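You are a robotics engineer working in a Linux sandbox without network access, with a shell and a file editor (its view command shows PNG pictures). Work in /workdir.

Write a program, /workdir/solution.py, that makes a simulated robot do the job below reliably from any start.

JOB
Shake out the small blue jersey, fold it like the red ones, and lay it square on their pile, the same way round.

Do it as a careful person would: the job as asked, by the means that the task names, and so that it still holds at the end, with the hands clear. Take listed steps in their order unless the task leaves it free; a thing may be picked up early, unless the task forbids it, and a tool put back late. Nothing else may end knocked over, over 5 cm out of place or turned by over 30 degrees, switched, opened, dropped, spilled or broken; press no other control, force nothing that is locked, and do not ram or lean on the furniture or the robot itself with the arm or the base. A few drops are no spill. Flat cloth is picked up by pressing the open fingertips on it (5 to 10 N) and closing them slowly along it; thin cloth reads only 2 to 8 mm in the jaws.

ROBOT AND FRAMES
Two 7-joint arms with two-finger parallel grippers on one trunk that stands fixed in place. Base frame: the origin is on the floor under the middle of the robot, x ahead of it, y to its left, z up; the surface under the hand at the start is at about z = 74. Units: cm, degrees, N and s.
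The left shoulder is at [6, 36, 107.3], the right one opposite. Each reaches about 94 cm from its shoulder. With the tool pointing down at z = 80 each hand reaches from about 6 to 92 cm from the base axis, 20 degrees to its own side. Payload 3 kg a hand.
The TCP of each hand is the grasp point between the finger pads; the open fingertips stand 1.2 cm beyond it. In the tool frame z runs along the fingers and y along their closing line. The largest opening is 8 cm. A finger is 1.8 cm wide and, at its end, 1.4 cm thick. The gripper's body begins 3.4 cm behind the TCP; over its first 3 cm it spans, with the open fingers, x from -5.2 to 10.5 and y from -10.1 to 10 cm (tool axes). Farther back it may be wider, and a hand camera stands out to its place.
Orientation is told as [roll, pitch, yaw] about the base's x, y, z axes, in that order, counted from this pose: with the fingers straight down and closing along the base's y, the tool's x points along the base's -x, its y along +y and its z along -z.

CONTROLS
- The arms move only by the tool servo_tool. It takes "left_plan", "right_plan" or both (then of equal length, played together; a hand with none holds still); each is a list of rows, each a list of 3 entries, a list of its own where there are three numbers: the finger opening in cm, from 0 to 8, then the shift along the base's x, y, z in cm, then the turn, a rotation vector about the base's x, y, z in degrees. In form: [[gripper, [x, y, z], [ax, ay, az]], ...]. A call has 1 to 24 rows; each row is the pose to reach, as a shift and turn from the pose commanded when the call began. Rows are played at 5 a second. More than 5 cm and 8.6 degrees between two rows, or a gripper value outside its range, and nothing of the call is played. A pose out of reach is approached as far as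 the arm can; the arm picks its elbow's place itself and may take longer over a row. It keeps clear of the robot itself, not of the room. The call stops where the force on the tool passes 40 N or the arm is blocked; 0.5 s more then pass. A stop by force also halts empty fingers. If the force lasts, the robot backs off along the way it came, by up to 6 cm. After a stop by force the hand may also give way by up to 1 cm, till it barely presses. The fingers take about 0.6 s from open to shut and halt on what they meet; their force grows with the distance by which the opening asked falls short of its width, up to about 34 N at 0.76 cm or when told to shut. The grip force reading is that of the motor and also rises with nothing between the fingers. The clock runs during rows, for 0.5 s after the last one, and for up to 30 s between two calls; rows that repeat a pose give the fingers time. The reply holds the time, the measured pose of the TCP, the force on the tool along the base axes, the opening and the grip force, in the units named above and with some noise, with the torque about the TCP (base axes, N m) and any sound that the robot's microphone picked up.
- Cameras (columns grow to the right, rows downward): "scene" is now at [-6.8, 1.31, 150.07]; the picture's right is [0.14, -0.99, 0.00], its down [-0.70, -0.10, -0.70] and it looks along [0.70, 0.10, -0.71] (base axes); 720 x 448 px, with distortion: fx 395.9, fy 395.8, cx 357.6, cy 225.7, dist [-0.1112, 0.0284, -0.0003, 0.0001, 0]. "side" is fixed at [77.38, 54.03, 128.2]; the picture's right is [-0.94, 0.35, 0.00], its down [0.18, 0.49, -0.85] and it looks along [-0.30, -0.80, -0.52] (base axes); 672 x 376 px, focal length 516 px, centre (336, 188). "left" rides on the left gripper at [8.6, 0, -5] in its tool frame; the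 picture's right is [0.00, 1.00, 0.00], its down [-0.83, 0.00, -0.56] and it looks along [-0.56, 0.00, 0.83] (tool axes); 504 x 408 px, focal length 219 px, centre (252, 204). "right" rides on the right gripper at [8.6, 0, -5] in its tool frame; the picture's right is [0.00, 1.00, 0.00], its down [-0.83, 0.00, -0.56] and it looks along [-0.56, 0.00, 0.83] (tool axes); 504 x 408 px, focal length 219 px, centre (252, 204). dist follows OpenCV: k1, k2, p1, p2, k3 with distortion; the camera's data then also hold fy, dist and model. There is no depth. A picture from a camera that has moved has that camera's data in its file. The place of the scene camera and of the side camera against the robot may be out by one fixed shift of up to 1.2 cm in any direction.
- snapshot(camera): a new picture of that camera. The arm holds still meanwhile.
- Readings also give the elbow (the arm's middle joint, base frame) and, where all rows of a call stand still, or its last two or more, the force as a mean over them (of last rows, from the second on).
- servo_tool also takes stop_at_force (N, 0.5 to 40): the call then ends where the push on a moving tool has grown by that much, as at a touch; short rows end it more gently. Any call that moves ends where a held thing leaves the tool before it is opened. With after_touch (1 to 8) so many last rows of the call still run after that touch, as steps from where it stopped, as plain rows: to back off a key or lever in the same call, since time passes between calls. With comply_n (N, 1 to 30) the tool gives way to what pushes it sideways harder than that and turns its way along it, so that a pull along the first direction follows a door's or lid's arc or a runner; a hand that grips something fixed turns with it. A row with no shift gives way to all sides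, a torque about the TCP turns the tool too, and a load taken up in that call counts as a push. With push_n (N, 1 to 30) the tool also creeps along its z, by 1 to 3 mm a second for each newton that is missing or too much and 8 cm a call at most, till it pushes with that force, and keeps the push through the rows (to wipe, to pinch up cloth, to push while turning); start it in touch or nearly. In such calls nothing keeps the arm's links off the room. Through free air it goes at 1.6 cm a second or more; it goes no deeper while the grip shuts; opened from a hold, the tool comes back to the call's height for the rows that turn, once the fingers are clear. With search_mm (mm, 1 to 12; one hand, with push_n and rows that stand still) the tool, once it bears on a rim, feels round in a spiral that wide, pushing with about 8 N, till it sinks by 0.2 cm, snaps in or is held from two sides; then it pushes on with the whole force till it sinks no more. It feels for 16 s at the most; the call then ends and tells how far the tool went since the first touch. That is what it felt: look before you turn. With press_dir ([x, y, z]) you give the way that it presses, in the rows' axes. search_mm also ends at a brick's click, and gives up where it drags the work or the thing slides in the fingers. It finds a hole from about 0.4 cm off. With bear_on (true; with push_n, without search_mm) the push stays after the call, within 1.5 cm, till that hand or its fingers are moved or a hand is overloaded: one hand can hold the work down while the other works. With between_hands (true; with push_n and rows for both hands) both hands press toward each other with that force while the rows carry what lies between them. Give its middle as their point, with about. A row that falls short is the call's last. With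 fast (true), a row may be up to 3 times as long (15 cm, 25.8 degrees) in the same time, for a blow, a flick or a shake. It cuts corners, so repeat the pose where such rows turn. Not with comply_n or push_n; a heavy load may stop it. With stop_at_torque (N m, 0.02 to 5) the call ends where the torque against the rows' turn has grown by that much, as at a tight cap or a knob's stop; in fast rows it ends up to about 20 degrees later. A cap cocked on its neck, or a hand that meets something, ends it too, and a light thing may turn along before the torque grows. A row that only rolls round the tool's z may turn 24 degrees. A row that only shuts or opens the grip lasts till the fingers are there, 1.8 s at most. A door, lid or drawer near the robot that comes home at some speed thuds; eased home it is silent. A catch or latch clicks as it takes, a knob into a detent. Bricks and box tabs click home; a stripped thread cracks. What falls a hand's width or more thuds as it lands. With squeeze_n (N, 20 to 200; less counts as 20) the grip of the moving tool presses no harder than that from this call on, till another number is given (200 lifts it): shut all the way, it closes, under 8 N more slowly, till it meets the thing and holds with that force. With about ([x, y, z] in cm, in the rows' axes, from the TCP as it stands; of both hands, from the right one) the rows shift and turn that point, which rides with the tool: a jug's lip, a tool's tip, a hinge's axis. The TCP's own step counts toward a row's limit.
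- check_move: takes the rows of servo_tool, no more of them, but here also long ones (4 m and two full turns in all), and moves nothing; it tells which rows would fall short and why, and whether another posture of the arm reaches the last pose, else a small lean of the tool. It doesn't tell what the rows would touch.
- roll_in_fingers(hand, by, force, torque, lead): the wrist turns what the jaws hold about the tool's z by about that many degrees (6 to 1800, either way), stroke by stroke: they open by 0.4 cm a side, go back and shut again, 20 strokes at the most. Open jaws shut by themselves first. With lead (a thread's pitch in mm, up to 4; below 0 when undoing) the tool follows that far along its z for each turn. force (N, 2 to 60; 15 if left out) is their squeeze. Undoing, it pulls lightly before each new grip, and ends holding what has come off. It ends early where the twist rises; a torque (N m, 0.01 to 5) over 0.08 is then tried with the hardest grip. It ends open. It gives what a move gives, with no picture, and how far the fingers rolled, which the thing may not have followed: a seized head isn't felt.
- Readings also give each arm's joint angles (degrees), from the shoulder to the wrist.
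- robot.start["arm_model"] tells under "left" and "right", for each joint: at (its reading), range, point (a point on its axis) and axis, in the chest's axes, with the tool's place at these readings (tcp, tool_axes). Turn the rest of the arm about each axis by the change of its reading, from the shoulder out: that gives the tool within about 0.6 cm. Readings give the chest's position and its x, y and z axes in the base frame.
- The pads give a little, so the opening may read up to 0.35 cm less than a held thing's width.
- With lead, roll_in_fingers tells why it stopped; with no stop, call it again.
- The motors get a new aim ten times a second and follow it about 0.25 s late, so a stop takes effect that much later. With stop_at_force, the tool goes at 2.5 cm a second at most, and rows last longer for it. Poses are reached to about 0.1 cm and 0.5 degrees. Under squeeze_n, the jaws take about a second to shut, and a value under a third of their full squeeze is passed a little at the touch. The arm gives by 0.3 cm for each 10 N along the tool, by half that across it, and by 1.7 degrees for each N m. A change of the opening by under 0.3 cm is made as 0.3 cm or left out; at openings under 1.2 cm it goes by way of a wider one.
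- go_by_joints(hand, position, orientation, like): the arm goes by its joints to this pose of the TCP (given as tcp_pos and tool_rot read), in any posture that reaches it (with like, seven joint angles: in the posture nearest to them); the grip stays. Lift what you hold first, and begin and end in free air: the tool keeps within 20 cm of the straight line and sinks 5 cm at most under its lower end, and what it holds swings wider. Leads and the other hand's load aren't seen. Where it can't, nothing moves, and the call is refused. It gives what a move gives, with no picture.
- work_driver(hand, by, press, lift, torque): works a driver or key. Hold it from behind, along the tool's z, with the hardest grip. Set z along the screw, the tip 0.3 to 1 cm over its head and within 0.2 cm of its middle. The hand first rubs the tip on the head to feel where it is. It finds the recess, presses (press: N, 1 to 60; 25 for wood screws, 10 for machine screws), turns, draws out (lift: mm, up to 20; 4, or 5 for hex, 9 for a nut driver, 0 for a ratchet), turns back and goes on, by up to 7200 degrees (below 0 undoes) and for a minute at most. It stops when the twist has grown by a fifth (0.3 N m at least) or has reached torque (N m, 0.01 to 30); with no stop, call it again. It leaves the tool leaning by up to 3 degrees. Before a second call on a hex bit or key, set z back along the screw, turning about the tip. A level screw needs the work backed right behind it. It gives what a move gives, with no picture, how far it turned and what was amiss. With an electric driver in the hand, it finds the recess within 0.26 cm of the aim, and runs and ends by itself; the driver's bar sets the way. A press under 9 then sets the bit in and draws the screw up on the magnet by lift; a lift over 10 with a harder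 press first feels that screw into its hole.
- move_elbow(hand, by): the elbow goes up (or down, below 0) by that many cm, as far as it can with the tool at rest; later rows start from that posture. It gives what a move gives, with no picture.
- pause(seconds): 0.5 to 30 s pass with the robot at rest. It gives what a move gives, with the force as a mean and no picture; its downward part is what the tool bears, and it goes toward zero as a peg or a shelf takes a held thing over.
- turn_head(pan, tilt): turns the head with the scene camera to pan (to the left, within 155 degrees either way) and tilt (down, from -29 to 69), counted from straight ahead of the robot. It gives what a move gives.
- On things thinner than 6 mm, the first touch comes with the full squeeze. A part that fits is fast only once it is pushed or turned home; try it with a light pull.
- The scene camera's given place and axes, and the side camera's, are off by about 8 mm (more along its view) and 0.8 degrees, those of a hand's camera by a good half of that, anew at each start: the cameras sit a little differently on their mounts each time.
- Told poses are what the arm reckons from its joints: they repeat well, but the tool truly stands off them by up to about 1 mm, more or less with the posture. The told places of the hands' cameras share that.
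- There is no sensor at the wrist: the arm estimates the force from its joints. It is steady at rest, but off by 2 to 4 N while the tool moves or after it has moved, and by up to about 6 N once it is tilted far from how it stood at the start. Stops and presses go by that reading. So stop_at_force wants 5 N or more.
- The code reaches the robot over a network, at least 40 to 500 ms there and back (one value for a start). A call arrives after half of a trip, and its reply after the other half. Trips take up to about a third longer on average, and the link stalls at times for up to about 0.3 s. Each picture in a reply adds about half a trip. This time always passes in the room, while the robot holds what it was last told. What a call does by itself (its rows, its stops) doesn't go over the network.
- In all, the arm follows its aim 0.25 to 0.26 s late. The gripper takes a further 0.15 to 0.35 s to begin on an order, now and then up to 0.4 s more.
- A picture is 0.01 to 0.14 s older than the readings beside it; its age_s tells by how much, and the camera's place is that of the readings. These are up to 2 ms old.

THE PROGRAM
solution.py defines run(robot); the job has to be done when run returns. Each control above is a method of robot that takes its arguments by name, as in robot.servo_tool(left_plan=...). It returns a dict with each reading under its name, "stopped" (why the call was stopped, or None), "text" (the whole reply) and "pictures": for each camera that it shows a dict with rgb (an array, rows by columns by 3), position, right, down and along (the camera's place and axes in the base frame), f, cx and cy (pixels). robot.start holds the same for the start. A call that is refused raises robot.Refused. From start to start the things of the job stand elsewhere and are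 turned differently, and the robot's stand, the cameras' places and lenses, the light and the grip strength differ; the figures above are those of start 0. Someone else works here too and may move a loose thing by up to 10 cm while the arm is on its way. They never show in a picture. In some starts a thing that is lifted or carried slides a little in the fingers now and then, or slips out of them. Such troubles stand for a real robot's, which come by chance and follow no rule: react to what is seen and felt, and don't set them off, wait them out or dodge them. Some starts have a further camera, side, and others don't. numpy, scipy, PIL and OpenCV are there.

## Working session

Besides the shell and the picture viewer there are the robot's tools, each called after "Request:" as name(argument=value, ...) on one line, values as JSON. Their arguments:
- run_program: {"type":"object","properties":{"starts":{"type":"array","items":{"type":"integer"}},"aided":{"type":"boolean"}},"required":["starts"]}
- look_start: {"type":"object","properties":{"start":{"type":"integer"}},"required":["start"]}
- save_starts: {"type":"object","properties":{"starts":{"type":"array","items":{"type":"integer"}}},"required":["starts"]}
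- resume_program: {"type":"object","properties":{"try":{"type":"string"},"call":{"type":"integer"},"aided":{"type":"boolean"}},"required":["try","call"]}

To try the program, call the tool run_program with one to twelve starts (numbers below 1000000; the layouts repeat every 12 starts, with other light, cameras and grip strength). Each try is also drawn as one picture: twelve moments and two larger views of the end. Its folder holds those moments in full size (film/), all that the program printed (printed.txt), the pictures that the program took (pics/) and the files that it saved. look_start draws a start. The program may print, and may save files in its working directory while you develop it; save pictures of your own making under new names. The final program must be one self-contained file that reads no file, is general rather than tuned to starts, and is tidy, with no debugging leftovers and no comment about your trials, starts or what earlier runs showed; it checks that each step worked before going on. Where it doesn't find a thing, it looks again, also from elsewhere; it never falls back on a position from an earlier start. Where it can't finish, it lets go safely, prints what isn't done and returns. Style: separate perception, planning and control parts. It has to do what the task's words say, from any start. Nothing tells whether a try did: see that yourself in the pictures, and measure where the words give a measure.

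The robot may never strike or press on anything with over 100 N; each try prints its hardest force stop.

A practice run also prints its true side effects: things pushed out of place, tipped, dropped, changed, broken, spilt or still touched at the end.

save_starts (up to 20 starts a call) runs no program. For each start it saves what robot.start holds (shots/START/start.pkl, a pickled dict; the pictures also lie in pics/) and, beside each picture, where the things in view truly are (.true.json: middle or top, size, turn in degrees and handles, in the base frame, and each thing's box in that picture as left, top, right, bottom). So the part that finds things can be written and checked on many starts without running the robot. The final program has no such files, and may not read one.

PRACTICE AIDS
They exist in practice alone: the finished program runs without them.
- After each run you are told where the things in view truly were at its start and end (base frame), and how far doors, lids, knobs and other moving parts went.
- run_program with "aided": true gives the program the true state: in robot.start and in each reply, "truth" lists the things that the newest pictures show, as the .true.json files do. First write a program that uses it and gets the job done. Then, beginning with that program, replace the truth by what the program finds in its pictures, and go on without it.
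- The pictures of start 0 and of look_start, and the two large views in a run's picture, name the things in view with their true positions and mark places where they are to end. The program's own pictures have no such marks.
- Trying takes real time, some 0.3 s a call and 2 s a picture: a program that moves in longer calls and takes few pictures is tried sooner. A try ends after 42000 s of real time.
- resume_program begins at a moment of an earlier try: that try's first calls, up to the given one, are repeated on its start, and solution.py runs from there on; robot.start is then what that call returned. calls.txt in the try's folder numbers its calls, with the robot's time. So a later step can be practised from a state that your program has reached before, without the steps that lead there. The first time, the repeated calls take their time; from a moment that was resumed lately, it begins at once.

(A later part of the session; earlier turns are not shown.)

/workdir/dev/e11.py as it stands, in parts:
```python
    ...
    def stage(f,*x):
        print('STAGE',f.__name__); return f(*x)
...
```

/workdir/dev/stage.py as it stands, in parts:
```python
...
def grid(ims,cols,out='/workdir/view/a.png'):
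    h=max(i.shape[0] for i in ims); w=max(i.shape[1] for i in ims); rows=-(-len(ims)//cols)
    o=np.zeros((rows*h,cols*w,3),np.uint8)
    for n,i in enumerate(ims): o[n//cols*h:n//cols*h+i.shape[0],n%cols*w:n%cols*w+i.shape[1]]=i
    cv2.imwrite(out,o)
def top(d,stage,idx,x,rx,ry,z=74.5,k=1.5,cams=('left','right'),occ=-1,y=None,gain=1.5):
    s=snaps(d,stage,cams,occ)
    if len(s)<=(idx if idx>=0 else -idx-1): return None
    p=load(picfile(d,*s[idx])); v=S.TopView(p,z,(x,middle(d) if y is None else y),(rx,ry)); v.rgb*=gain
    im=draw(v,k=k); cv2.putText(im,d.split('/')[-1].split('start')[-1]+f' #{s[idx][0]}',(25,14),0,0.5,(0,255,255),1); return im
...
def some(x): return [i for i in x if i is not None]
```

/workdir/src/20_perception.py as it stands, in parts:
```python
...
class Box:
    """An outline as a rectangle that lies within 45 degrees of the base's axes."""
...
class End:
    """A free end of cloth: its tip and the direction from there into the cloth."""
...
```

```bash
cd /workdir; mkdir -p keep/019; for k in $(seq 24 35); do cp -r runs/019_start$k keep/019/$k; done; df -h /workdir | tail -1; for k in $(seq 24 35); do echo "=== $k"; grep -v '^  #\|^       \|^  -> \|^STAGE see_\|^  pile\|^  body' keep/019/$k/log.txt | sed 's/np.float64//g; s/array//g; s/End(tip=//; s/\([0-9]\.[0-9]\)[0-9]\{3,\}/\1/g' | cut -c1-170 | grep -v 'STAGE survey\|STAGE shake\|STAGE lay\|^survey'; done | head -330
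```

```text
/dev/vda        252G  3.8G   78G   5% /
=== 24
24 {'lay': 0.6, 'pull_u': 24.0, 'reach': 10.0, 'slack': 0.3, 'tuck': 6.7, 'fold': 8.3, 'over': 0.7, 'collar': (4.8, 2.2, 3.2, 13), 'rise': 8.0, 'narrow': 1.4, 'fault': 's
STAGE take_cuffs False 
  L [18.6 18.1 17.5 17.  16.4 15.8 14.4 14.1 14.1 14.2 14.2 14.  13.6 13.1 12.3 11.3] 
  R [17.8 16.7 16.7 15.9 14.6 13.6 13.2 13.3 13.7 13.9 13.8 13.8 13.6 13.3 12.7 12.3]
STAGE tuck right 27.8 13.6 8.3 
STAGE tuck left 27.8 13.5 8.3 
STAGE fold_sleeve left ([43.6, 25.3]), inward=([ 0.9, -0.5])) 8.1 
  edge 1 9.8
  edge 1 8.8
  edge 1 8.2
STAGE fold_sleeve right ([ 41.9, -16.8]), inward=([0.8, 0.6])) 8.0 
  edge -1 9.8
  edge -1 8.2
STAGE trim_sides 16.2 
  L [8.9 9.  8.4 8.  7.9 8.3 8.7 9.4 9.6 9.8 9.9 9.9 9.7 9.2 9.  8.6] 
  R [8.9 9.  9.2 8.8 7.7 6.5 7.3 8.4 8.6 8.2 7.9 7.5 6.9 6.6 6.2 6. ]
STAGE tuck left 23.8 9.9 8.2 
  L [ 9.3  9.4  9.   8.6  8.7  9.1  9.5 10.  10.2 10.2 10.5 10.5 10.3 10.4 10.2 10. ] 
  R [8.5 8.8 9.  8.4 7.3 6.3 6.7 7.8 8.  7.6 7.2 6.7 6.1 5.7 5.2 4.8]
STAGE tuck left 24.7 10.5 8.7 
  L [ 9.5  9.4  9.2  9.   9.5 10.1 10.7 11.4 11.6 11.8 11.3 11.7 12.1 12.6 12.6 11.6] 
  R [8.1 8.6 8.6 8.2 6.9 5.7 5.5 6.2 6.4 6.2 5.4 4.7 4.1 3.3 2.8 2.2]
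STAGE fold_in_half <(13817, 2)> 
  see_packet Box(centre=([74.9,  5.3]), size=([16. , 20.6]), yaw=0.0) fill 0.89 jut 1.4 over 
JUDGE the jersey is not folded to the size of the red ones
STAGE fetch_pile Box(centre=([74.9,  5.3]), size=([16. , 20.6]), yaw=0.0) 
  see_packet Box(centre=([74.9,  5.4]), size=([16. , 20.6]), yaw=0.0) fill 0.89 jut 1.4 over 
  see_stack Box(centre=([47.9,  6. ]), size=([17.1, 20.1]), yaw=-0.8) fill 0.91 jut 1.5 over [-1.3  1.4  0.5  1.1]
JUDGE the jersey is not folded to the size of the red ones
Setback: injected.
STAGE clear_up 
STAGE put_aside 
STAGE return_pile {'laden': False}
STAGE take_cuffs False 
  L [17.7 19.5 21.5 21.7 19.9 17.7 15.3 14.3 14.3 14.2 14.2 14.  13.4 13.  12.4 11.8] 
  R [15.3 16.3 16.7 16.7 16.3 15.9 13.5 13.3 13.6 13.8 14.  13.8 13.6 13.4 12.2 11. ]
enough
=== 25
25 {'lay': 1.8, 'pull_u': 24.0, 'reach': 10.0, 'slack': 0.3, 'tuck': 6.7, 'fold': 8.3, 'over': 0.7, 'collar': (4.8, 2.2, 3.2, 13), 'rise': 10.0, 'narrow': 1.4, 'fault': N
STAGE take_cuffs False 
  L [15.8 17.5 18.9 18.9 17.7 16.1 14.1 13.9 14.1 13.8 13.8 13.6 13.4 13.  12.6 12. ] 
  R [17.4 16.5 15.7 14.9 14.3 13.7 13.3 13.5 13.5 13.8 13.8 13.6 13.4 13.2 12.6 11.4]
STAGE tuck right 28.3 13.4 8.3 
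STAGE tuck left 28.3 13.2 8.3 
STAGE fold_sleeve left ([40.7, 24.6]), inward=([ 0.9, -0.4])) 8.1 
  edge 1 10.8
  edge 1 8.8
  edge 1 7.8
STAGE fold_sleeve right ([ 42.6, -13. ]), inward=([0.8, 0.6])) 8.5 
  edge -1 9.0
  edge -1 8.8
  edge -1 8.4
STAGE trim_sides 16.3 
  L [ 7.1  7.1  7.5  7.9  7.9  8.2  8.6  9.4  9.8 10.4 10.6 11.8 12.4 12.5 12.5 12.3] 
  R [9.3 9.9 9.9 9.3 8.7 8.6 8.4 8.6 9.  9.  8.4 7.4 7.  6.7 6.5 6.1]
STAGE tuck left 27.5 12.5 7.7 
  L [7.1 7.3 7.7 8.1 8.3 8.4 8.8 9.  9.  8.8 8.8 8.8 8.4 8.1 8.1 8.1] 
  R [9.3 9.9 9.9 9.1 8.7 8.6 8.4 8.2 8.4 8.4 7.8 6.6 6.  5.7 5.5 4.9]
STAGE fold_in_half <(13888, 2)> 
  see_packet Box(centre=([72.6,  8.5]), size=([16.4, 19.1]), yaw=1.8) fill 0.91 jut 1.2 over 
JUDGE None
STAGE fetch_pile Box(centre=([72.6,  8.5]), size=([16.4, 19.1]), yaw=1.8) 
  see_packet Box(centre=([72.7,  8.4]), size=([16.4, 19. ]), yaw=1.9) fill 0.92 jut 1.2 over 
  see_stack Box(centre=([46.2,  8.3]), size=([18.2, 19.4]), yaw=-6.2) fill 0.89 jut 1.3 over [-1.2  1.2  1.2  1.2]
JUDGE None
STAGE return_pile {'laden': True}
  see_stack Box(centre=([ 64.6, -35. ]), size=([18.3, 19.4]), yaw=-4.4) fill 0.89 jut 1.5 over [-2.2  0.8  2.2  1.4]
Done.
=== 26
26 {'lay': 3.0, 'pull_u': 24.0, 'reach': 10.0, 'slack': 0.3, 'tuck': 6.7, 'fold': 8.3, 'over': 0.7, 'collar': (4.8, 2.2, 3.2, 13), 'rise': 8.0, 'narrow': 1.4, 'fault': No
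STAGE take_cuffs False 
  L [18.8 18.4 17.8 17.2 16.4 15.4 14.  14.  14.  14.  14.  13.8 13.4 13.2 12.8 12.2] 
  R [18.4 17.4 16.2 15.4 14.4 13.8 13.4 13.4 13.6 13.8 13.8 13.6 13.4 13.2 12.8 11.8]
STAGE tuck right 27.4 13.4 8.3 
STAGE tuck left 27.4 13.4 8.3 
STAGE fold_sleeve left ([44.5, 22.3]), inward=([ 0.7, -0.7])) 8.2 
  edge 1 9.5
  edge 1 8.5
  edge 1 8.3
STAGE fold_sleeve right ([ 43.7, -22.5]), inward=([0.8, 0.6])) 8.1 
  edge -1 9.5
  edge -1 8.3
STAGE trim_sides 16.4 
  L [8.4 9.  8.8 8.4 8.  7.8 8.4 9.  9.  9.  8.8 8.6 8.4 8.2 8.2 8.2] 
  R [ 8.4  8.4  8.4  8.6  8.4  8.2  7.6  8.4  8.8 10.  10.   8.8  8.   7.4  7.   6.8]
STAGE fold_in_half <(13968, 2)> 
  see_packet Box(centre=([73.4, -1.2]), size=([15.2, 18.7]), yaw=-4.2) fill 0.93 jut 1.3 over 
JUDGE None
STAGE fetch_pile Box(centre=([73.4, -1.2]), size=([15.2, 18.7]), yaw=-4.2) 
  see_packet Box(centre=([73.5, -1.2]), size=([15.3, 18.9]), yaw=-4.2) fill 0.92 jut 1.4 over 
  see_stack Box(centre=([49. ,  1.2]), size=([17. , 19.9]), yaw=-5.3) fill 0.93 jut 0.8 over [-2.1  1.3  1.   0.9]
JUDGE None
STAGE return_pile {'laden': True}
  see_stack Box(centre=([ 70.1, -49.7]), size=([17. , 19.8]), yaw=1.7) fill 0.93 jut 0.7 over [-2.7  0.6  2.1  2.2]
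Done.
=== 27
27 {'lay': 1.8, 'pull_u': 24.0, 'reach': 10.0, 'slack': 0.3, 'tuck': 6.7, 'fold': 8.3, 'over': 0.7, 'collar': (4.8, 2.2, 3.2, 13), 'rise': 8.0, 'narrow': 1.4, 'fault': 'f
STAGE take_cuffs False 
Setback: the jersey lies on its back.
STAGE clear_up 
STAGE take_cuffs True 
  L [18.8 18.2 19.9 19.5 17.9 16.1 14.4 14.  14.2 14.2 14.1 13.9 13.7 13.5 13.2 12.8] 
  R [20.4 19.8 19.2 18.5 17.5 16.7 15.2 14.2 14.2 14.2 14.3 14.1 13.7 13.1 12.6 12. ]
STAGE tuck right 29.0 13.1 8.3 
STAGE tuck left 29.0 13.5 8.3 
STAGE fold_sleeve left ([43.3, 21.8]), inward=([ 0.9, -0.5])) 8.1 
  edge 1 8.4
STAGE fold_sleeve right ([ 43.8, -21.9]), inward=([0.7, 0.7])) 7.8 
  edge -1 9.8
  edge -1 8.5
  edge -1 7.8
STAGE trim_sides 16.2 
  L [ 8.2  8.6  9.   9.1  9.3  9.5 10.5 11.4 12.2 13.2 13.8 13.5 13.3 13.3 12.8 12.2] 
  R [7.6 7.8 7.6 7.9 8.3 8.5 8.9 9.2 9.4 9.2 9.1 8.5 8.1 7.7 7.6 7.2]
STAGE tuck right 18.4 9.4 7.7 
  L [ 8.   8.4  8.8  9.2  9.3  9.5 10.5 11.2 12.2 13.  13.6 13.5 13.3 13.3 12.7 11.6] 
  R [ 8.   8.4  8.2  8.3  8.9  9.3  9.7 10.2 10.2 10.   9.8  9.5  8.9  8.1  7.8  7.2]
STAGE tuck left 22.3 13.6 8.7 
  L [ 8.2  8.6  9.   9.2  9.3  9.3  9.9  9.6  8.8  8.4  8.2  8.3  9.5 10.9 11.7  9.6] 
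  R [7.8 8.2 8.  8.1 8.7 9.1 9.5 9.8 9.8 9.6 9.4 9.1 8.5 7.7 7.3 6.8]
STAGE tuck right 18.3 9.8 7.9 
  L [ 8.   8.4  8.8  9.2  9.3  9.5  9.7  9.4  8.8  8.4  8.2  8.3  9.5 10.9 11.5  9.4] 
  R [8.2 9.  8.8 8.5 8.9 9.3 9.7 9.6 9.4 9.8 9.6 9.1 8.7 8.1 7.6 7.2]
STAGE tuck left 30.2 11.4 8.5 
  L [ 8.   8.4  8.8  9.2  9.3  9.5  9.9  9.8  9.2  8.6  8.6  8.7  9.7 10.1  9.9  9.2] 
  R [8.4 8.8 8.8 8.3 8.9 9.1 9.5 9.6 9.8 9.8 9.4 8.9 8.3 7.7 6.9 6.4]
STAGE fold_in_half <(15167, 2)> 
  see_packet Box(centre=([76.1,  2.9]), size=([18. , 20.6]), yaw=1.5) fill 0.86 jut 1.6 over 
JUDGE the jersey is not folded to the size of the red ones
STAGE fetch_pile Box(centre=([76.1,  2.9]), size=([18. , 20.6]), yaw=1.5) 
  see_packet Box(centre=([76.1,  2.9]), size=([18.1, 20.4]), yaw=1.4) fill 0.86 jut 1.6 over 
  see_stack Box(centre=([48.3,  2.6]), size=([17.6, 20. ]), yaw=0.0) fill 0.91 jut 1.6 over [-0.4  1.2  0.   1.2]
JUDGE a part of the jersey sticks out
STAGE return_pile {'laden': True}
  see_stack Box(centre=([ 69.4, -41. ]), size=([17.6, 20. ]), yaw=1.3) fill 0.91 jut 1.4 over [-1.6  1.6  1.   1. ]
Done.
=== 28
28 {'lay': 0.6, 'pull_u': 21.0, 'reach': 10.0, 'slack': 1.0, 'tuck': 6.7, 'fold': 8.3, 'over': 0.7, 'collar': (4.8, 2.2, 3.2, 13), 'rise': 8.0, 'narrow': 1.4, 'fault': No
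STAGE take_cuffs False 
  L [19.4 18.6 18.1 17.5 16.7 15.5 14.1 13.9 14.  14.  14.  13.8 13.6 13.4 13.1 12.7] 
  R [18.8 18.2 17.7 16.9 16.3 15.7 14.7 14.1 14.  14.  14.  13.8 13.6 13.4 12.9 12.3]
STAGE tuck right 29.3 13.2 8.3 
STAGE tuck left 29.3 13.4 8.3 
STAGE fold_sleeve left ([42. , 25.3]), inward=([ 0.9, -0.5])) 8.1 
  edge 1 10.1
  edge 1 8.4
  edge 1 8.2
STAGE fold_sleeve right ([ 44.3, -19.7]), inward=([0.6, 0.8])) 7.9 
  edge -1 10.0
  edge -1 7.8
STAGE trim_sides 16.2 
  L [7.9 9.5 9.7 9.1 8.3 7.7 8.4 8.6 9.  9.2 9.4 9.2 9.1 8.7 8.3 8.3] 
  R [9.1 9.5 8.9 8.1 7.5 7.3 6.8 7.4 7.6 8.2 8.4 8.2 7.3 7.1 6.7 6.3]
STAGE fold_in_half <(14296, 2)> 
  see_packet Box(centre=([73.1,  3.1]), size=([15.6, 19. ]), yaw=-1.9) fill 0.9 jut 1.3 over 
JUDGE None
STAGE fetch_pile Box(centre=([73.1,  3.1]), size=([15.6, 19. ]), yaw=-1.9) 
  see_packet Box(centre=([73.2,  3.1]), size=([15.7, 19.1]), yaw=-1.1) fill 0.9 jut 1.3 over 
  see_stack Box(centre=([46.8,  5.4]), size=([16.6, 18.9]), yaw=-3.5) fill 0.92 jut 1.1 over [-1.4  0.4 -0.   1. ]
JUDGE None
STAGE return_pile {'laden': True}
  see_stack Box(centre=([ 74.7, -39. ]), size=([16.6, 19. ]), yaw=0.0) fill 0.92 jut 0.9 over [-2.5 -0.5  1.3  2.2]
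Done.
=== 29
29 {'lay': 1.8, 'pull_u': 21.0, 'reach': 10.0, 'slack': 1.0, 'tuck': 6.7, 'fold': 8.3, 'over': 0.7, 'collar': (4.8, 2.2, 3.2, 13), 'rise': 10.0, 'narrow': 1.4, 'fault': N
STAGE take_cuffs False 
  L [21.4 20.7 19.9 19.  17.9 16.7 15.2 14.2 14.1 14.1 14.  14.  13.5 13.1 12.6 12.2] 
  R [16.5 15.9 15.4 14.6 14.1 13.3 13.  13.2 13.5 13.5 13.8 13.7 13.7 13.5 12.8 11.6]
STAGE tuck right 28.3 13.5 8.3 
STAGE tuck left 28.3 13.3 8.3 
STAGE fold_sleeve left ([46.5, 22.7]), inward=([ 0.7, -0.7])) 8.1 
  edge 1 10.0
  edge 1 8.2
STAGE fold_sleeve right ([ 42.8, -20. ]), inward=([0.9, 0.5])) 8.0 
  edge -1 10.9
  edge -1 7.9
STAGE trim_sides 16.2 
  L [ 7.2  9.   9.1  9.1  8.4  7.4  7.7  8.3  9.2  9.9 10.7 11.3 11.6 11.2 10.3  9.7] 
  R [7.6 8.  8.3 7.7 7.8 7.9 7.9 8.3 8.6 8.6 8.3 8.  7.6 7.5 6.7 6.4]
STAGE tuck left 26.1 11.6 8.8 
  L [ 7.4  9.   9.1  9.3  8.2  7.4  7.9  8.7  9.6 10.2 10.5 10.5 11.  11.  10.9 10.5] 
  R [7.4 7.8 8.1 7.7 7.8 7.8 7.9 8.1 8.2 8.4 7.9 7.5 7.2 6.8 6.1 5.7]
STAGE tuck left 27.1 11.0 8.8 
  L [ 7.6  9.4  9.5  9.5  8.6  7.8  8.5  9.3 10.2 11.  11.3 11.3 10.8 10.4 10.3  9.9] 
  R [7.4 7.6 7.9 7.5 7.6 7.6 7.5 7.5 7.4 7.6 7.1 6.5 6.2 5.6 4.7 4.1]
STAGE fold_in_half <(13804, 2)> 
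  see_packet Box(centre=([75.4,  0.9]), size=([17., 20.]), yaw=0.0) fill 0.9 jut 1.4 over 
JUDGE None
STAGE fetch_pile Box(centre=([75.4,  0.9]), size=([17., 20.]), yaw=0.0) 
  see_packet Box(centre=([75.5,  1. ]), size=([17. , 19.8]), yaw=0.0) fill 0.91 jut 1.4 over 
  see_stack Box(centre=([47.4,  0.8]), size=([16.7, 20. ]), yaw=-2.6) fill 0.93 jut 1.0 over [-0.7  1.6 -0.3  0.9]
JUDGE the jersey is not folded to the size of the red ones
STAGE return_pile {'laden': True}
  see_stack Box(centre=([ 73.7, -51.4]), size=([16.8, 20. ]), yaw=-1.0) fill 0.93 jut 0.9 over [-1.7  1.9  0.6  0.7]
Done.
=== 30
30 {'lay': 3.0, 'pull_u': 21.0, 'reach': 10.0, 'slack': 1.0, 'tuck': 6.7, 'fold': 8.3, 'over': 0.7, 'collar': (4.8, 2.2, 3.2, 13), 'rise': 8.0, 'narrow': 1.4, 'fault': No
STAGE take_cuffs False 
  L [20.4 20.4 21.2 19.4 17.5 16.1 14.5 14.1 14.1 13.8 13.8 13.6 13.2 12.8 12.4 11.9] 
  R [16.2 15.8 15.8 15.1 14.5 13.7 13.3 13.3 13.5 13.6 13.6 13.4 13.2 12.6 11.4 10.7]
STAGE tuck right 27.5 13.0 8.3 
STAGE tuck left 27.5 13.0 8.3 
STAGE fold_sleeve left ([44.5, 31.1]), inward=([ 0.8, -0.6])) 8.0 
  edge 1 9.9
  edge 1 8.7
  edge 1 8.3
STAGE fold_sleeve right ([ 42., -11.]), inward=([0.9, 0.5])) 7.7 
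  edge -1 9.1
  edge -1 7.7
STAGE trim_sides 16.0 
  L [ 9.1  9.1  8.5  8.1  8.1  8.3  8.6  8.8  9.4  9.6  9.6  9.7  9.9 10.5 11.5 10.1] 
  R [8.7 8.5 8.3 8.3 8.1 7.7 7.8 8.  8.2 9.2 9.4 9.5 9.7 9.7 9.5 9.1]
STAGE tuck left 30.9 11.5 8.2 
  L [9.1 9.1 8.5 8.1 8.1 8.5 8.6 9.  9.4 9.8 9.8 9.4 8.7 8.5 8.3 8.3] 
  R [8.5 8.5 8.3 8.3 8.1 7.7 7.8 7.8 8.  8.8 9.  9.2 9.5 9.7 9.3 9.1]
STAGE fold_in_half <(14517, 2)> 
  see_packet Box(centre=([74. ,  7.1]), size=([16.2, 18.6]), yaw=0.0) fill 0.9 jut 1.4 over 
JUDGE None
STAGE fetch_pile Box(centre=([74. ,  7.1]), size=([16.2, 18.6]), yaw=0.0) 
  see_packet Box(centre=([74. ,  7.2]), size=([16. , 18.6]), yaw=0.0) fill 0.92 jut 1.4 over 
  see_stack Box(centre=([46.5,  7.6]), size=([16.5, 19.6]), yaw=-3.5) fill 0.94 jut 0.6 over [-1.4  1.2  0.   1. ]
JUDGE None
STAGE return_pile {'laden': True}
  see_stack Box(centre=([ 68.6, -35.5]), size=([16.4, 19.6]), yaw=-1.3) fill 0.94 jut 0.7 over [-2.2  1.   0.8  1.1]
Done.
=== 31
31 {'lay': 3.0, 'pull_u': 21.0, 'reach': 10.0, 'slack': 1.0, 'tuck': 6.7, 'fold': 8.3, 'over': 0.7, 'collar': (4.8, 2.2, 3.2, 13), 'rise': 10.0, 'narrow': 1.4, 'fault': N
STAGE take_cuffs False 
Setback: stopped in row 22 (right hand): the held thing left the tool; the commanded pose is now the measured one.
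STAGE clear_up 
STAGE take_cuffs False 
  L [17.6 16.9 16.5 16.1 15.4 14.8 13.4 13.3 13.3 13.3 13.4 13.2 12.8 12.3 11.5  9.7] 
  R [18.2 17.3 16.9 16.5 16.  15.  13.8 13.5 13.5 13.5 13.4 13.2 12.8 12.7 11.5 10.5]
STAGE tuck right 27.2 12.8 8.3 
STAGE tuck left 27.2 12.8 8.3 
STAGE fold_sleeve left ([44.7, 23.7]), inward=([ 0.7, -0.7])) 8.1 
  edge 1 9.3
  edge 1 8.3
STAGE fold_sleeve right ([ 43.8, -17.6]), inward=([0.9, 0.3])) 7.9 
  edge -1 9.9
  edge -1 8.7
  edge -1 7.9
STAGE trim_sides 16.2 
  L [8.1 8.2 8.8 8.8 8.5 7.9 8.3 8.6 8.8 8.8 8.8 8.7 8.5 8.5 8.4 8. ] 
  R [8.1 9.  8.8 7.6 6.3 5.9 5.9 6.6 7.8 8.6 8.7 8.1 7.7 7.8 8.  7.2]
STAGE fold_in_half <(13295, 2)> 
  see_packet Box(centre=([73.1,  2.6]), size=([15.3, 17.9]), yaw=-4.0) fill 0.93 jut 0.4 over 
JUDGE None
STAGE fetch_pile Box(centre=([73.1,  2.6]), size=([15.3, 17.9]), yaw=-4.0) 
  see_packet Box(centre=([73.1,  2.6]), size=([15.2, 17.9]), yaw=-2.3) fill 0.93 jut 0.5 over 
  see_stack Box(centre=([47.6,  4.7]), size=([15.9, 19.3]), yaw=-6.1) fill 0.93 jut 0.8 over [-2.2  1.   0.2  0.8]
JUDGE the jersey is not folded to the size of the red ones
STAGE return_pile {'laden': True}
  see_stack Box(centre=([ 68.4, -40.1]), size=([15.9, 19.5]), yaw=-1.9) fill 0.93 jut 0.9 over [-2.   0.4  0.2  1.6]
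Done.
=== 32
32 {'lay': 0.6, 'pull_u': 27.0, 'reach': 10.0, 'slack': 0.0, 'tuck': 6.7, 'fold': 8.3, 'over': 0.7, 'collar': (4.8, 2.2, 3.2, 13), 'rise': 10.0, 'narrow': 1.4, 'fault': N
STAGE take_cuffs False 
Setback: stopped in row 2 (left hand): the held thing left the tool; the commanded pose is now the measured one.
STAGE clear_up 
STAGE take_cuffs False 
  L [20.2 19.3 18.7 17.9 17.  16.2 14.8 14.3 14.5 14.5 14.6 14.4 14.  13.5 13.1 12.9] 
  R [17.2 17.1 18.3 17.7 16.4 15.2 13.8 13.9 13.9 14.1 14.4 14.2 14.  13.9 13.5 12.5]
STAGE tuck right 29.3 13.9 8.3 
STAGE tuck left 29.3 13.5 8.3 
STAGE fold_sleeve left ([41.5, 22.6]), inward=([ 0.8, -0.6])) 8.1 
Setback: stopped in row 2 (left hand): the force on the tool passed its limit at 40 N (the readings are from after the stop); the commanded pose is now the measured one.
STAGE clear_up 
STAGE take_cuffs False 
  L [18.2 17.1 18.3 18.1 17.1 15.8 15.  14.6 14.6 14.5 14.5 14.3 14.1 13.6 13.2 12.8] 
  R [17.6 17.5 18.3 17.5 16.3 15.4 14.  14.  14.  14.3 14.5 14.5 14.1 14.  13.4 12.6]
STAGE tuck right 29.4 13.8 8.3 
STAGE tuck left 29.4 13.6 8.3 
STAGE fold_sleeve left ([42. , 20.8]), inward=([ 0.8, -0.6])) 8.1 
  edge 1 10.2
  edge 1 9.0
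  edge 1 8.2
STAGE fold_sleeve right ([ 42.1, -21.4]), inward=([0.7, 0.7])) 8.1 
  edge -1 8.8
  edge -1 8.6
  edge -1 8.2
STAGE trim_sides 16.3 
  L [ 8.6  8.6  8.6  8.3  8.3  8.1  8.6  9.2  9.8 10.   9.8  9.3  9.5  9.5  9.5  9.2] 
  R [8.6 8.6 8.5 8.3 8.3 8.9 9.4 9.4 9.4 9.2 9.  8.5 8.1 7.5 7.4 7. ]
STAGE tuck left 20.4 10.0 8.3 
  L [ 9.4  9.4  9.4  9.3  9.3  9.5 10.1 10.6 10.6 10.8 11.  10.5 10.3 10.1  9.9  9.4] 
  R [8.2 8.  7.8 7.9 7.5 8.3 8.7 8.8 8.8 8.6 8.2 7.9 7.5 7.1 6.9 6.6]
STAGE tuck left 20.3 10.8 9.1 
  L [10.6 10.8 10.8 10.7 10.7 11.3 11.7 12.  11.8 12.4 12.8 12.5 12.1 11.9 11.7 11.4] 
  R [7.  6.8 6.6 6.5 6.3 6.9 7.3 7.4 7.2 7.2 6.6 6.3 5.7 5.3 5.1 4.8]
STAGE fold_in_half <(15283, 2)> 
  see_packet Box(centre=([73.5,  2.1]), size=([16.6, 19.8]), yaw=0.0) fill 0.9 jut 1.2 over 
JUDGE None
STAGE fetch_pile Box(centre=([73.5,  2.1]), size=([16.6, 19.8]), yaw=0.0) 
  see_packet Box(centre=([73.6,  2. ]), size=([16.4, 19.8]), yaw=0.6) fill 0.91 jut 1.2 over 
  see_stack Box(centre=([45.9,  3. ]), size=([16.9, 19.3]), yaw=-1.7) fill 0.93 jut 1.0 over [-0.9  0.6 -0.4  1.1]
JUDGE None
STAGE return_pile {'laden': True}
  see_stack Box(centre=([ 68.3, -49.3]), size=([16.8, 19.4]), yaw=0.0) fill 0.93 jut 0.8 over [-1.6  0.1  0.4  1.5]
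Done.
=== 33
33 {'lay': 1.8, 'pull_u': 27.0, 'reach': 10.0, 'slack': 0.0, 'tuck': 6.7, 'fold': 8.3, 'over': 0.7, 'collar': (4.8, 2.2, 3.2, 13), 'rise': 8.0, 'narrow': 1.4, 'fault': No
STAGE take_cuffs False 
  L [19.8 19.7 19.  17.9 17.1 16.  14.5 14.  14.1 14.2 14.3 14.  13.8 13.3 13.  12.5] 
  R [17.2 16.7 16.  15.3 14.6 13.7 13.6 13.9 14.  14.  13.9 14.  13.9 13.6 12.7 12.1]
STAGE tuck right 29.1 13.6 8.3 
STAGE tuck left 29.1 13.3 8.3 
STAGE fold_sleeve left ([41.5, 30.2]), inward=([ 0.8, -0.6])) 8.1 
  edge 1 9.0
  edge 1 8.3
STAGE fold_sleeve right ([ 40.7, -12.7]), inward=([0.9, 0.4])) 7.8 
  edge -1 9.1
  edge -1 8.4
  edge -1 8.2
  edge -1 7.8
STAGE trim_sides 16.2 
  L [ 8.9  8.7  8.5  8.9  9.   8.9  9.4 10.1 10.6 11.  10.9 10.2  9.9  9.8  9.7  9.7] 
  R [6.9 7.4 7.7 8.2 8.4 8.5 9.2 9.3 9.4 9.7 9.8 9.6 9.3 8.8 8.5 8.2]
STAGE tuck right 22.9 9.8 8.0 
  L [8.3 8.1 7.8 8.1 8.  7.9 8.4 8.7 9.2 9.6 9.5 8.8 8.3 8.2 7.7 7.6] 
  R [ 7.9  8.4  8.9  9.4  9.8 10.1 10.4 10.9 11.  11.3 11.1 10.9 10.7 10.6 10.3  9.8]
STAGE tuck left 20.7 9.5 7.5 
  L [8.5 8.3 8.  8.3 8.4 8.5 8.8 9.2 8.9 9.4 9.3 8.8 8.5 8.4 8.1 8.1] 
  R [ 7.7  8.4  8.7  9.2  9.4  9.9 10.2 10.3 10.6 10.9 10.7 10.6 10.5 10.2 10.1  9.8]
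STAGE tuck right 20.7 10.9 8.7 
  L [7.9 7.9 7.4 7.7 7.8 7.7 8.  8.1 8.1 8.6 8.5 8.  7.7 7.6 7.3 7.3] 
  R [ 8.5  9.   9.5 10.  10.4 10.9 11.2 11.5 11.6 11.5 11.4 11.4 11.3 11.  10.7 10.4]
STAGE fold_in_half <(15938, 2)> 
  see_packet Box(centre=([74.4,  6. ]), size=([17.7, 20. ]), yaw=3.5) fill 0.89 jut 1.3 over 
```

```bash
cd /workdir; cat > dev/lg.sh <<'E'
#!/bin/bash
# lg.sh RUN starts... : short log
r=$1; shift
for k in "$@"; do echo "=== $k"; grep -v '^  #\|^       \|^  -> \|^STAGE see_\|^  pile\|^  body' /workdir/keep/$r/$k/log.txt | sed 's/np.float64//g; s/array//g; s/End(tip=//; s/Box(centre=//; s/\([0-9]\.[0-9]\)[0-9]\{3,\}/\1/g' | cut -c1-170 | grep -v 'STAGE survey\|STAGE shake\|STAGE lay\|^survey\|STAGE fetch\|STAGE fold_in\|STAGE return'; done
E
chmod +x dev/lg.sh; dev/lg.sh 019 33 | tail -7; dev/lg.sh 019 34 35; for k in 32 34; do echo $k; grep -B3 -A2 'limit at' keep/019/$k/log.txt | grep -v '^       ' | cut -c1-260; done
```

```text
  see_packet ([74.4,  6. ]), size=([17.7, 20. ]), yaw=3.5) fill 0.89 jut 1.3 over 
JUDGE None
  see_packet ([74.4,  6.1]), size=([17.7, 20.1]), yaw=3.6) fill 0.89 jut 1.5 over 
  see_stack ([45.6,  4.3]), size=([17.3, 19.4]), yaw=0.0) fill 0.92 jut 1.0 over [ 0.   1.1 -0.4  0.7]
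JUDGE None
  see_stack ([ 63.7, -36.4]), size=([17.2, 19.4]), yaw=0.0) fill 0.93 jut 1.0 over [-1.2  1.3  0.8  0.5]
Done.
=== 34
34 {'lay': 3.0, 'pull_u': 27.0, 'reach': 10.0, 'slack': 0.0, 'tuck': 6.7, 'fold': 8.3, 'over': 0.7, 'collar': (4.8, 2.2, 3.2, 13), 'rise': 8.0, 'narrow': 1.4, 'fault': No
STAGE take_cuffs False 
  L [18.9 18.  17.  16.  15.3 14.5 13.4 13.6 13.8 13.9 13.9 13.7 13.4 13.2 12.7 12.1] 
  R [16.3 16.2 16.  15.5 14.7 13.9 13.4 13.6 13.9 13.9 13.9 13.6 13.4 12.8 12.5 11.7]
STAGE tuck right 27.6 13.2 8.3 
STAGE tuck left 27.6 13.2 8.3 
STAGE fold_sleeve left ([41.6, 23.9]), inward=([ 0.9, -0.4])) 8.1 
  edge 1 8.8
  edge 1 8.4
STAGE fold_sleeve right ([ 42. , -16.2]), inward=([0.9, 0.5])) 7.8 
Setback: stopped in row 2 (right hand): the force on the tool passed its limit at 40 N (the readings are from after the stop); the commanded pose is now the measured one.
STAGE clear_up 
STAGE take_cuffs False 
Setback: stopped in row 2 (right hand): the force on the tool passed its limit at 40 N (the readings are from after the stop); the commanded pose is now the measured one.
STAGE clear_up 
STAGE take_cuffs False 
  L [20.1 19.7 19.1 18.5 17.9 17.1 15.3 14.5 14.3 14.3 14.3 14.1 13.7 13.5 13.1 12.3] 
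  R [18.3 17.7 17.3 16.7 16.1 15.1 13.7 13.7 13.9 13.9 14.1 13.9 13.7 13.5 12.9 11.1]
STAGE tuck right 28.1 13.7 8.3 
STAGE tuck left 28.1 13.7 8.3 
STAGE fold_sleeve left ([43.5, 25.4]), inward=([ 0.8, -0.5])) 8.1 
Setback: stopped in row 2 (left hand): the force on the tool passed its limit at 54 N (the readings are from after the stop); the commanded pose is now the measured one.
STAGE clear_up 
Not done: the jersey is not folded on the pile in its place, as stopped in row 2 (left hand): the force on the tool passed its limit at 54 N (the readings are from after 
=== 35
35 {'lay': 0.6, 'pull_u': 24.0, 'reach': 10.0, 'slack': 0.3, 'tuck': 6.7, 'fold': 8.3, 'over': 0.7, 'collar': (4.8, 2.2, 3.2, 13), 'rise': 8.0, 'narrow': 1.4, 'fault': 'f
STAGE take_cuffs False 
  L [18.9 18.4 17.8 17.3 16.7 15.6 14.2 13.8 13.9 13.9 13.8 13.6 13.  12.5 11.9 11.6] 
  R [18.  18.6 18.4 17.5 16.3 14.4 13.2 13.3 13.5 13.5 13.8 13.6 13.3 13.1 12.5 12. ]
STAGE tuck right 27.8 13.3 8.3 
STAGE tuck left 27.8 12.9 8.3 
STAGE fold_sleeve left ([44.4, 21. ]), inward=([ 0.7, -0.7])) 8.1 
  edge 1 8.3
STAGE fold_sleeve right ([ 41.1, -18.5]), inward=([0.9, 0.4])) 7.9 
  edge -1 8.3
  edge -1 8.3
  edge -1 8.3
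  edge -1 8.3
STAGE trim_sides 16.2 
  L [8.7 9.3 9.1 9.  8.6 8.1 8.7 9.1 9.4 9.6 9.7 9.5 8.7 7.4 7.  7.3] 
  R [7.5 7.9 8.4 8.6 8.6 8.9 9.1 9.  9.  8.8 8.7 8.5 8.2 7.8 8.8 8.1]
  see_packet ([73.5, -0.6]), size=([16.7, 18.7]), yaw=2.4) fill 0.88 jut 1.2 over 
JUDGE None
Setback: injected.
STAGE clear_up 
STAGE take_cuffs False 
Setback: the right hand fell short of [ 52. -20. 130.].
STAGE clear_up 
Not done: the jersey is not folded on the pile in its place, as the right hand fell short of [51. 30. 96.].
32
  #100 t=187.3 r=5037 n=6 R [ 52.  -30.1 106. ] [-0. -0. 90.] F[-0.5 -0.2 -1.1] w8.0 g0.0 J[ 36. -16. -27. 136.  -8.  58. -76.] E[  7. -40. 140.] 
  #101 t=188.8 r=5041 n=5 L [43.5 21.1 84.5] [  0.   0. -37.] F[ 1.  -0.7  0.9] w3.46 g0.1 J[  8.   4.  14. 156.  -3.  20. -12.] E[ 16.  33. 138.] 
  #102 t=190.1 r=5044 n=2 L [43.6 21.2 77.2] [  0.  -0. -37.] F[-1.4 -0.4  2.5] w3.46 g0.0 J[ 12.  19.   6. 153. -15.   9.  -4.] E[ 23.  31. 135.] 
  #103 t=191.8 r=5077 n=6 L [43.6 21.1 75.2] [  0.  -0. -37.] F[-1.2  0.6  1.6] w3.46 g0.1 J[ 14.  23.   4. 152. -16.   6.  -3.] E[ 25.  31. 133.] stopped in row 6 (left hand): the force on the tool passed its limit at 40 N (the readings are from after the sto
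  #104 t=193.1 r=5119 n=2 L [43.6 21.1 75.2] [  0.   0. -37.] F[-1.3 -0.5  3.4] w0.46 g24.4 J[ 14.  23.   4. 152. -16.   6.  -3.] E[ 25.  31. 133.] stopped in row 2 (left hand): the force on the tool passed its limit at 40 N (the readings are from after the st
Setback: stopped in row 2 (left hand): the force on the tool passed its limit at 40 N (the readings are from after the stop); the commanded pose is now the measured one.
STAGE clear_up 
  #105 t=195.4 r=5155 n=6 L [43.5 21.1 96. ] [  0.  -0. -37.] F[-0.3  0.7  0.8] w3.96 g0.0 J[  6. -16.  16. 153.   6.  42. -20.] E[  5.  34. 140.] R [ 52.  -30.1 106. ] [-0. -0. 90.] F[-0.8  0.2  0.9] w4.0 g0.0 J[ 36. -16. -27. 136.  -8.  58. -76.] E[  7. -40.
34
  #81 t=166.5 r=4660 n=4 R [ 44.2 -15.   84.5] [ 0.  0. 31.] F[-0.5 -2.   1.6] w3.52 g0.0 J[ 36.   8.  -6. 150.   2.  23.  -4.] E[ 17. -30. 138.] 
  #82 t=168.6 r=4682 n=2 R [ 44.1 -14.9  77.2] [ 0.  0. 31.] F[-1.4 -0.5  0.2] w3.52 g0.1 J[ 34.  21.  -3. 147.   6.  12.  -6.] E[ 22. -26. 134.] 
  #83 t=170.6 r=4729 n=6 R [ 44.2 -14.8  75.2] [ 0.  0. 31.] F[-0.4 -0.6  0.3] w3.52 g0.0 J[ 33.  25.  -2. 146.   7.   9.  -7.] E[ 24. -25. 133.] stopped in row 6 (right hand): the force on the tool changed by as much as was asked; the commanded pose now lies 
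  #84 t=172.2 r=4784 n=2 R [ 44.3 -14.8  75.2] [ 0.  0. 31.] F[-0.7  0.3  0.3] w0.42 g40.3 J[ 33.  25.  -2. 146.   7.   9.  -7.] E[ 24. -25. 133.] stopped in row 2 (right hand): the force on the tool passed its limit at 40 N (the readings are from after the st
Setback: stopped in row 2 (right hand): the force on the tool passed its limit at 40 N (the readings are from after the stop); the commanded pose is now the measured one.
STAGE clear_up 
  #85 t=174.7 r=4837 n=6 L [ 52.1  38.8 106. ] [ -0.  -0. -90.] F[-1.1  0.3  0.3] w4.03 g0.1 J[ -42.  -18.   36.  136.   12.   59. -103.] E[  7.  30. 139.] R [ 44.2 -14.8  96. ] [ 0.  0. 31.] F[-1.  -0.5  0.5] w4.03 g0.0 J[ 35.  -9.  -6. 147.  -1.  42.  -1.] E
--
  #95 t=188.0 r=4872 n=2 L [ 52.   38.9 106. ] [ -0.   0. -90.] F[-1.5  0.5  0.9] w4.03 g0.1 J[ -42.  -17.   36.  136.   12.   59. -103.] E[  7.  30. 140.] 
  #96 t=190.6 r=4878 n=9 R [ 44.2 -14.9  85.5] [ 0. -0. 29.] F[-0.3 -1.5  1. ] w3.55 g0.1 J[ 44.   6. -15. 150.   4.  24.  -4.] E[ 16. -30. 138.] 
  #97 t=191.9 r=4882 n=2 R [ 44.1 -14.9  78.2] [ 0.  0. 30.] F[-1.1  0.5  1.8] w3.55 g0.1 J[ 41.  20.  -9. 148.  13.  14. -10.] E[ 21. -25. 134.] 
  #98 t=194.3 r=4916 n=8 R [ 44.1 -14.9  75.2] [ 0.  0. 30.] F[-2.2  1.4  0.4] w3.55 g0.0 J[ 38.  25.  -6. 146.  15.  10. -12.] E[ 23. -24. 133.] stopped in row 8 (right hand): the force on the tool passed its limit at 40 N (the readings are from after the sto
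  #99 t=196.2 r=4950 n=2 R [ 44.1 -14.9  75.2] [ 0.  0. 30.] F[-2.7  1.2  0.8] w0.42 g39.9 J[ 38.  25.  -6. 146.  15.  10. -12.] E[ 23. -24. 133.] stopped in row 2 (right hand): the force on the tool passed its limit at 40 N (the readings are from after the st
Setback: stopped in row 2 (right hand): the force on the tool passed its limit at 40 N (the readings are from after the stop); the commanded pose is now the measured one.
STAGE clear_up 
  #100 t=198.7 r=5002 n=6 L [ 52.   38.9 106. ] [ -0.  -0. -90.] F[-0.5  0.1 -1.3] w4.03 g0.0 J[ -42.  -18.   36.  136.   12.   59. -103.] E[  7.  30. 139.] R [ 44.1 -14.9  96. ] [-0.  0. 30.] F[-1.  -1.   0.6] w4.03 g0.0 J[ 44. -10. -15. 148.  -4.  42.   2.] 
--
  #159 t=321.4 r=7334 n=4 L [45.6 24.1 84.5] [  0.   0. -33.] F[-0.3  0.9  0.8] w3.49 g0.1 J[-96. -13. 119. 152.  28.  24. -36.] E[ 14.  26. 137.] 
  #160 t=322.7 r=7337 n=2 L [45.6 24.  77.2] [  0.   0. -33.] F[-0.8  1.1  1.9] w3.49 g0.1 J[-116.  -26.  144.  147.   54.   19.  -55.] E[ 19.  20. 133.] 
  #161 t=324.8 r=7366 n=6 L [45.6 24.  75.2] [  0.   0. -33.] F[-0.1  0.  -0.2] w3.49 g0.1 J[-118.  -31.  146.  145.   62.   19.  -61.] E[ 20.  19. 131.] stopped in row 6 (left hand): the force on the tool changed by as much as was asked; the commanded pose no
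  #162 t=326.3 r=7387 n=2 L [45.5 23.8 75.3] [ -0.   0. -33.] F[-0.2 -0.3  0.7] w1.66 g2.9 J[-116.  -31.  145.  145.   63.   20.  -62.] E[ 20.  18. 131.] stopped in row 2 (left hand): the force on the tool passed its limit at 54 N (the readings are from after 
Setback: stopped in row 2 (left hand): the force on the tool passed its limit at 54 N (the readings are from after the stop); the commanded pose is now the measured one.
STAGE clear_up 
  #163 t=329.2 r=7428 n=6 L [45.6 24.  96. ] [  0.   0. -33.] F[-1.   0.5 -1.3] w4.0 g0.0 J[-42. -25.  61. 150.  31.  47. -39.] E[  4.  24. 138.] R [ 52.  -27.2 106.1] [-0.  0. 90.] F[-2.7  0.1  2.9] w4.0 g0.0 J[ 53. -17. -40. 134. -13.  59. -69.] E[  8. -42. 
  #164 t=331.0 r=7433 n=4 L [ 52.   38.9 106. ] [  0.   0. -90.] F[-1.8  0.4 -0.5] w4.0 g0.1 J[ -44.  -18.   38.  136.   13.   59. -104.] E[  7.  30. 139.] R [ 52.  -27.1 106.1] [-0.  0. 90.] F[-2.9 -0.1  2.4] w4.0 g0.1 J[ 53. -17. -40. 134. -13.  59. -69.] E[
Not done: the jersey is not folded on the pile in its place, as stopped in row 2 (left hand): the force on the tool passed its limit at 54 N (the readings are from after the stop); the commanded pose is now the measured one.
  #165 t=332.3 r=7437 n=2 L [ 52.   38.9 106. ] [  0.   0. -90.] F[-1.6  0.9 -0.3] w4.0 g0.1 J[ -44.  -18.   38.  136.   13.   59. -104.] E[  7.  30. 139.] R [ 52.  -27.1 106.1] [-0.  0. 90.] F[-2.9  0.   2.5] w4.0 g0.2 J[ 53. -17. -40. 134. -13.  59. -69.] E[
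```

```bash
cd /workdir; cat > /tmp/t7.py <<'E'
exec(open('/workdir/dev/stage.py').read())
ims=[]
for k in range(24,36):
    d=f'/workdir/keep/019/{k}'
    ims.append(top(d,'trim_sides',0,64,22,16,z=74.8,k=1.8,gain=1.25))
grid(some(ims),6)
E
python3 /tmp/t7.py
```

```text
(no output)
```

View /workdir/view/a.png

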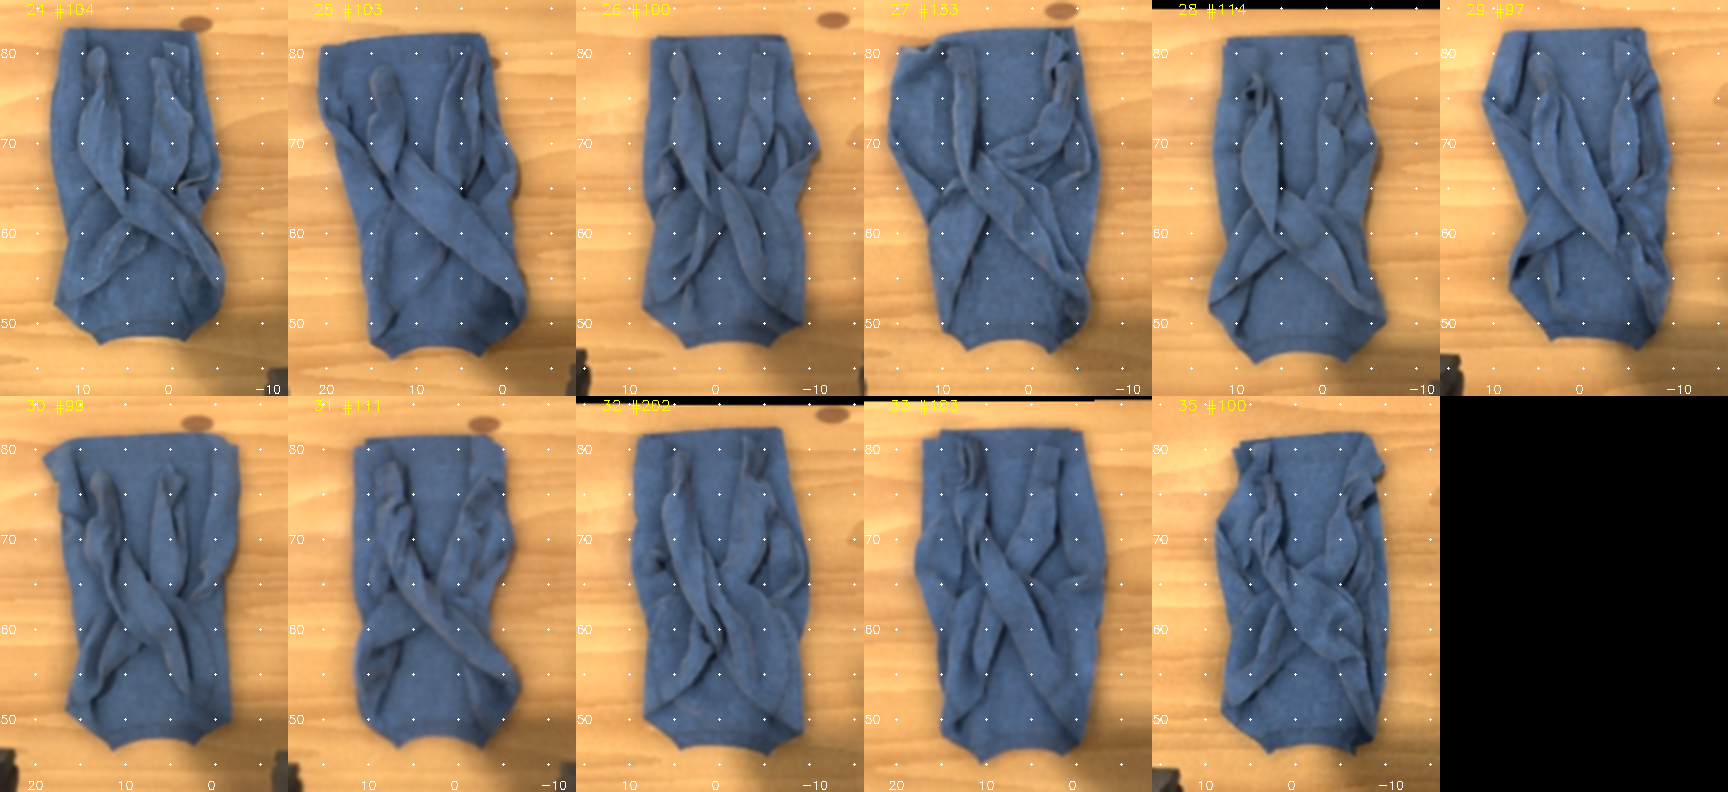

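```bash
cd /workdir; cat > /tmp/t7.py <<'E'
exec(open('/workdir/dev/stage.py').read())
ims=[];ims2=[]
for k in range(24,36):
    d=f'/workdir/keep/019/{k}'
    st=[l.split()[1] for l in open(d+'/log.txt') if l.startswith('STAGE')]
    # the tuck just before the last-but-one fold_sleeve
    idx=[i for i,s in enumerate(st) if s=='fold_sleeve' and st[i-1]=='tuck']
    i=idx[0] if k in(24,35) else idx[-1]; occ=st[:i].count('tuck')-1
    ims.append(top(d,'tuck',-1,64,22,18,z=74.5,k=1.6,gain=1.25,occ=occ))
    ims2.append(top(d,'see_stack',-1,47,14,14,z=80.6,k=2.1,gain=1.2,occ=0))
grid(some(ims),6); grid(some(ims2),5,'/workdir/view/b.png')
E
python3 /tmp/t7.py
```

```text
(no output)
```

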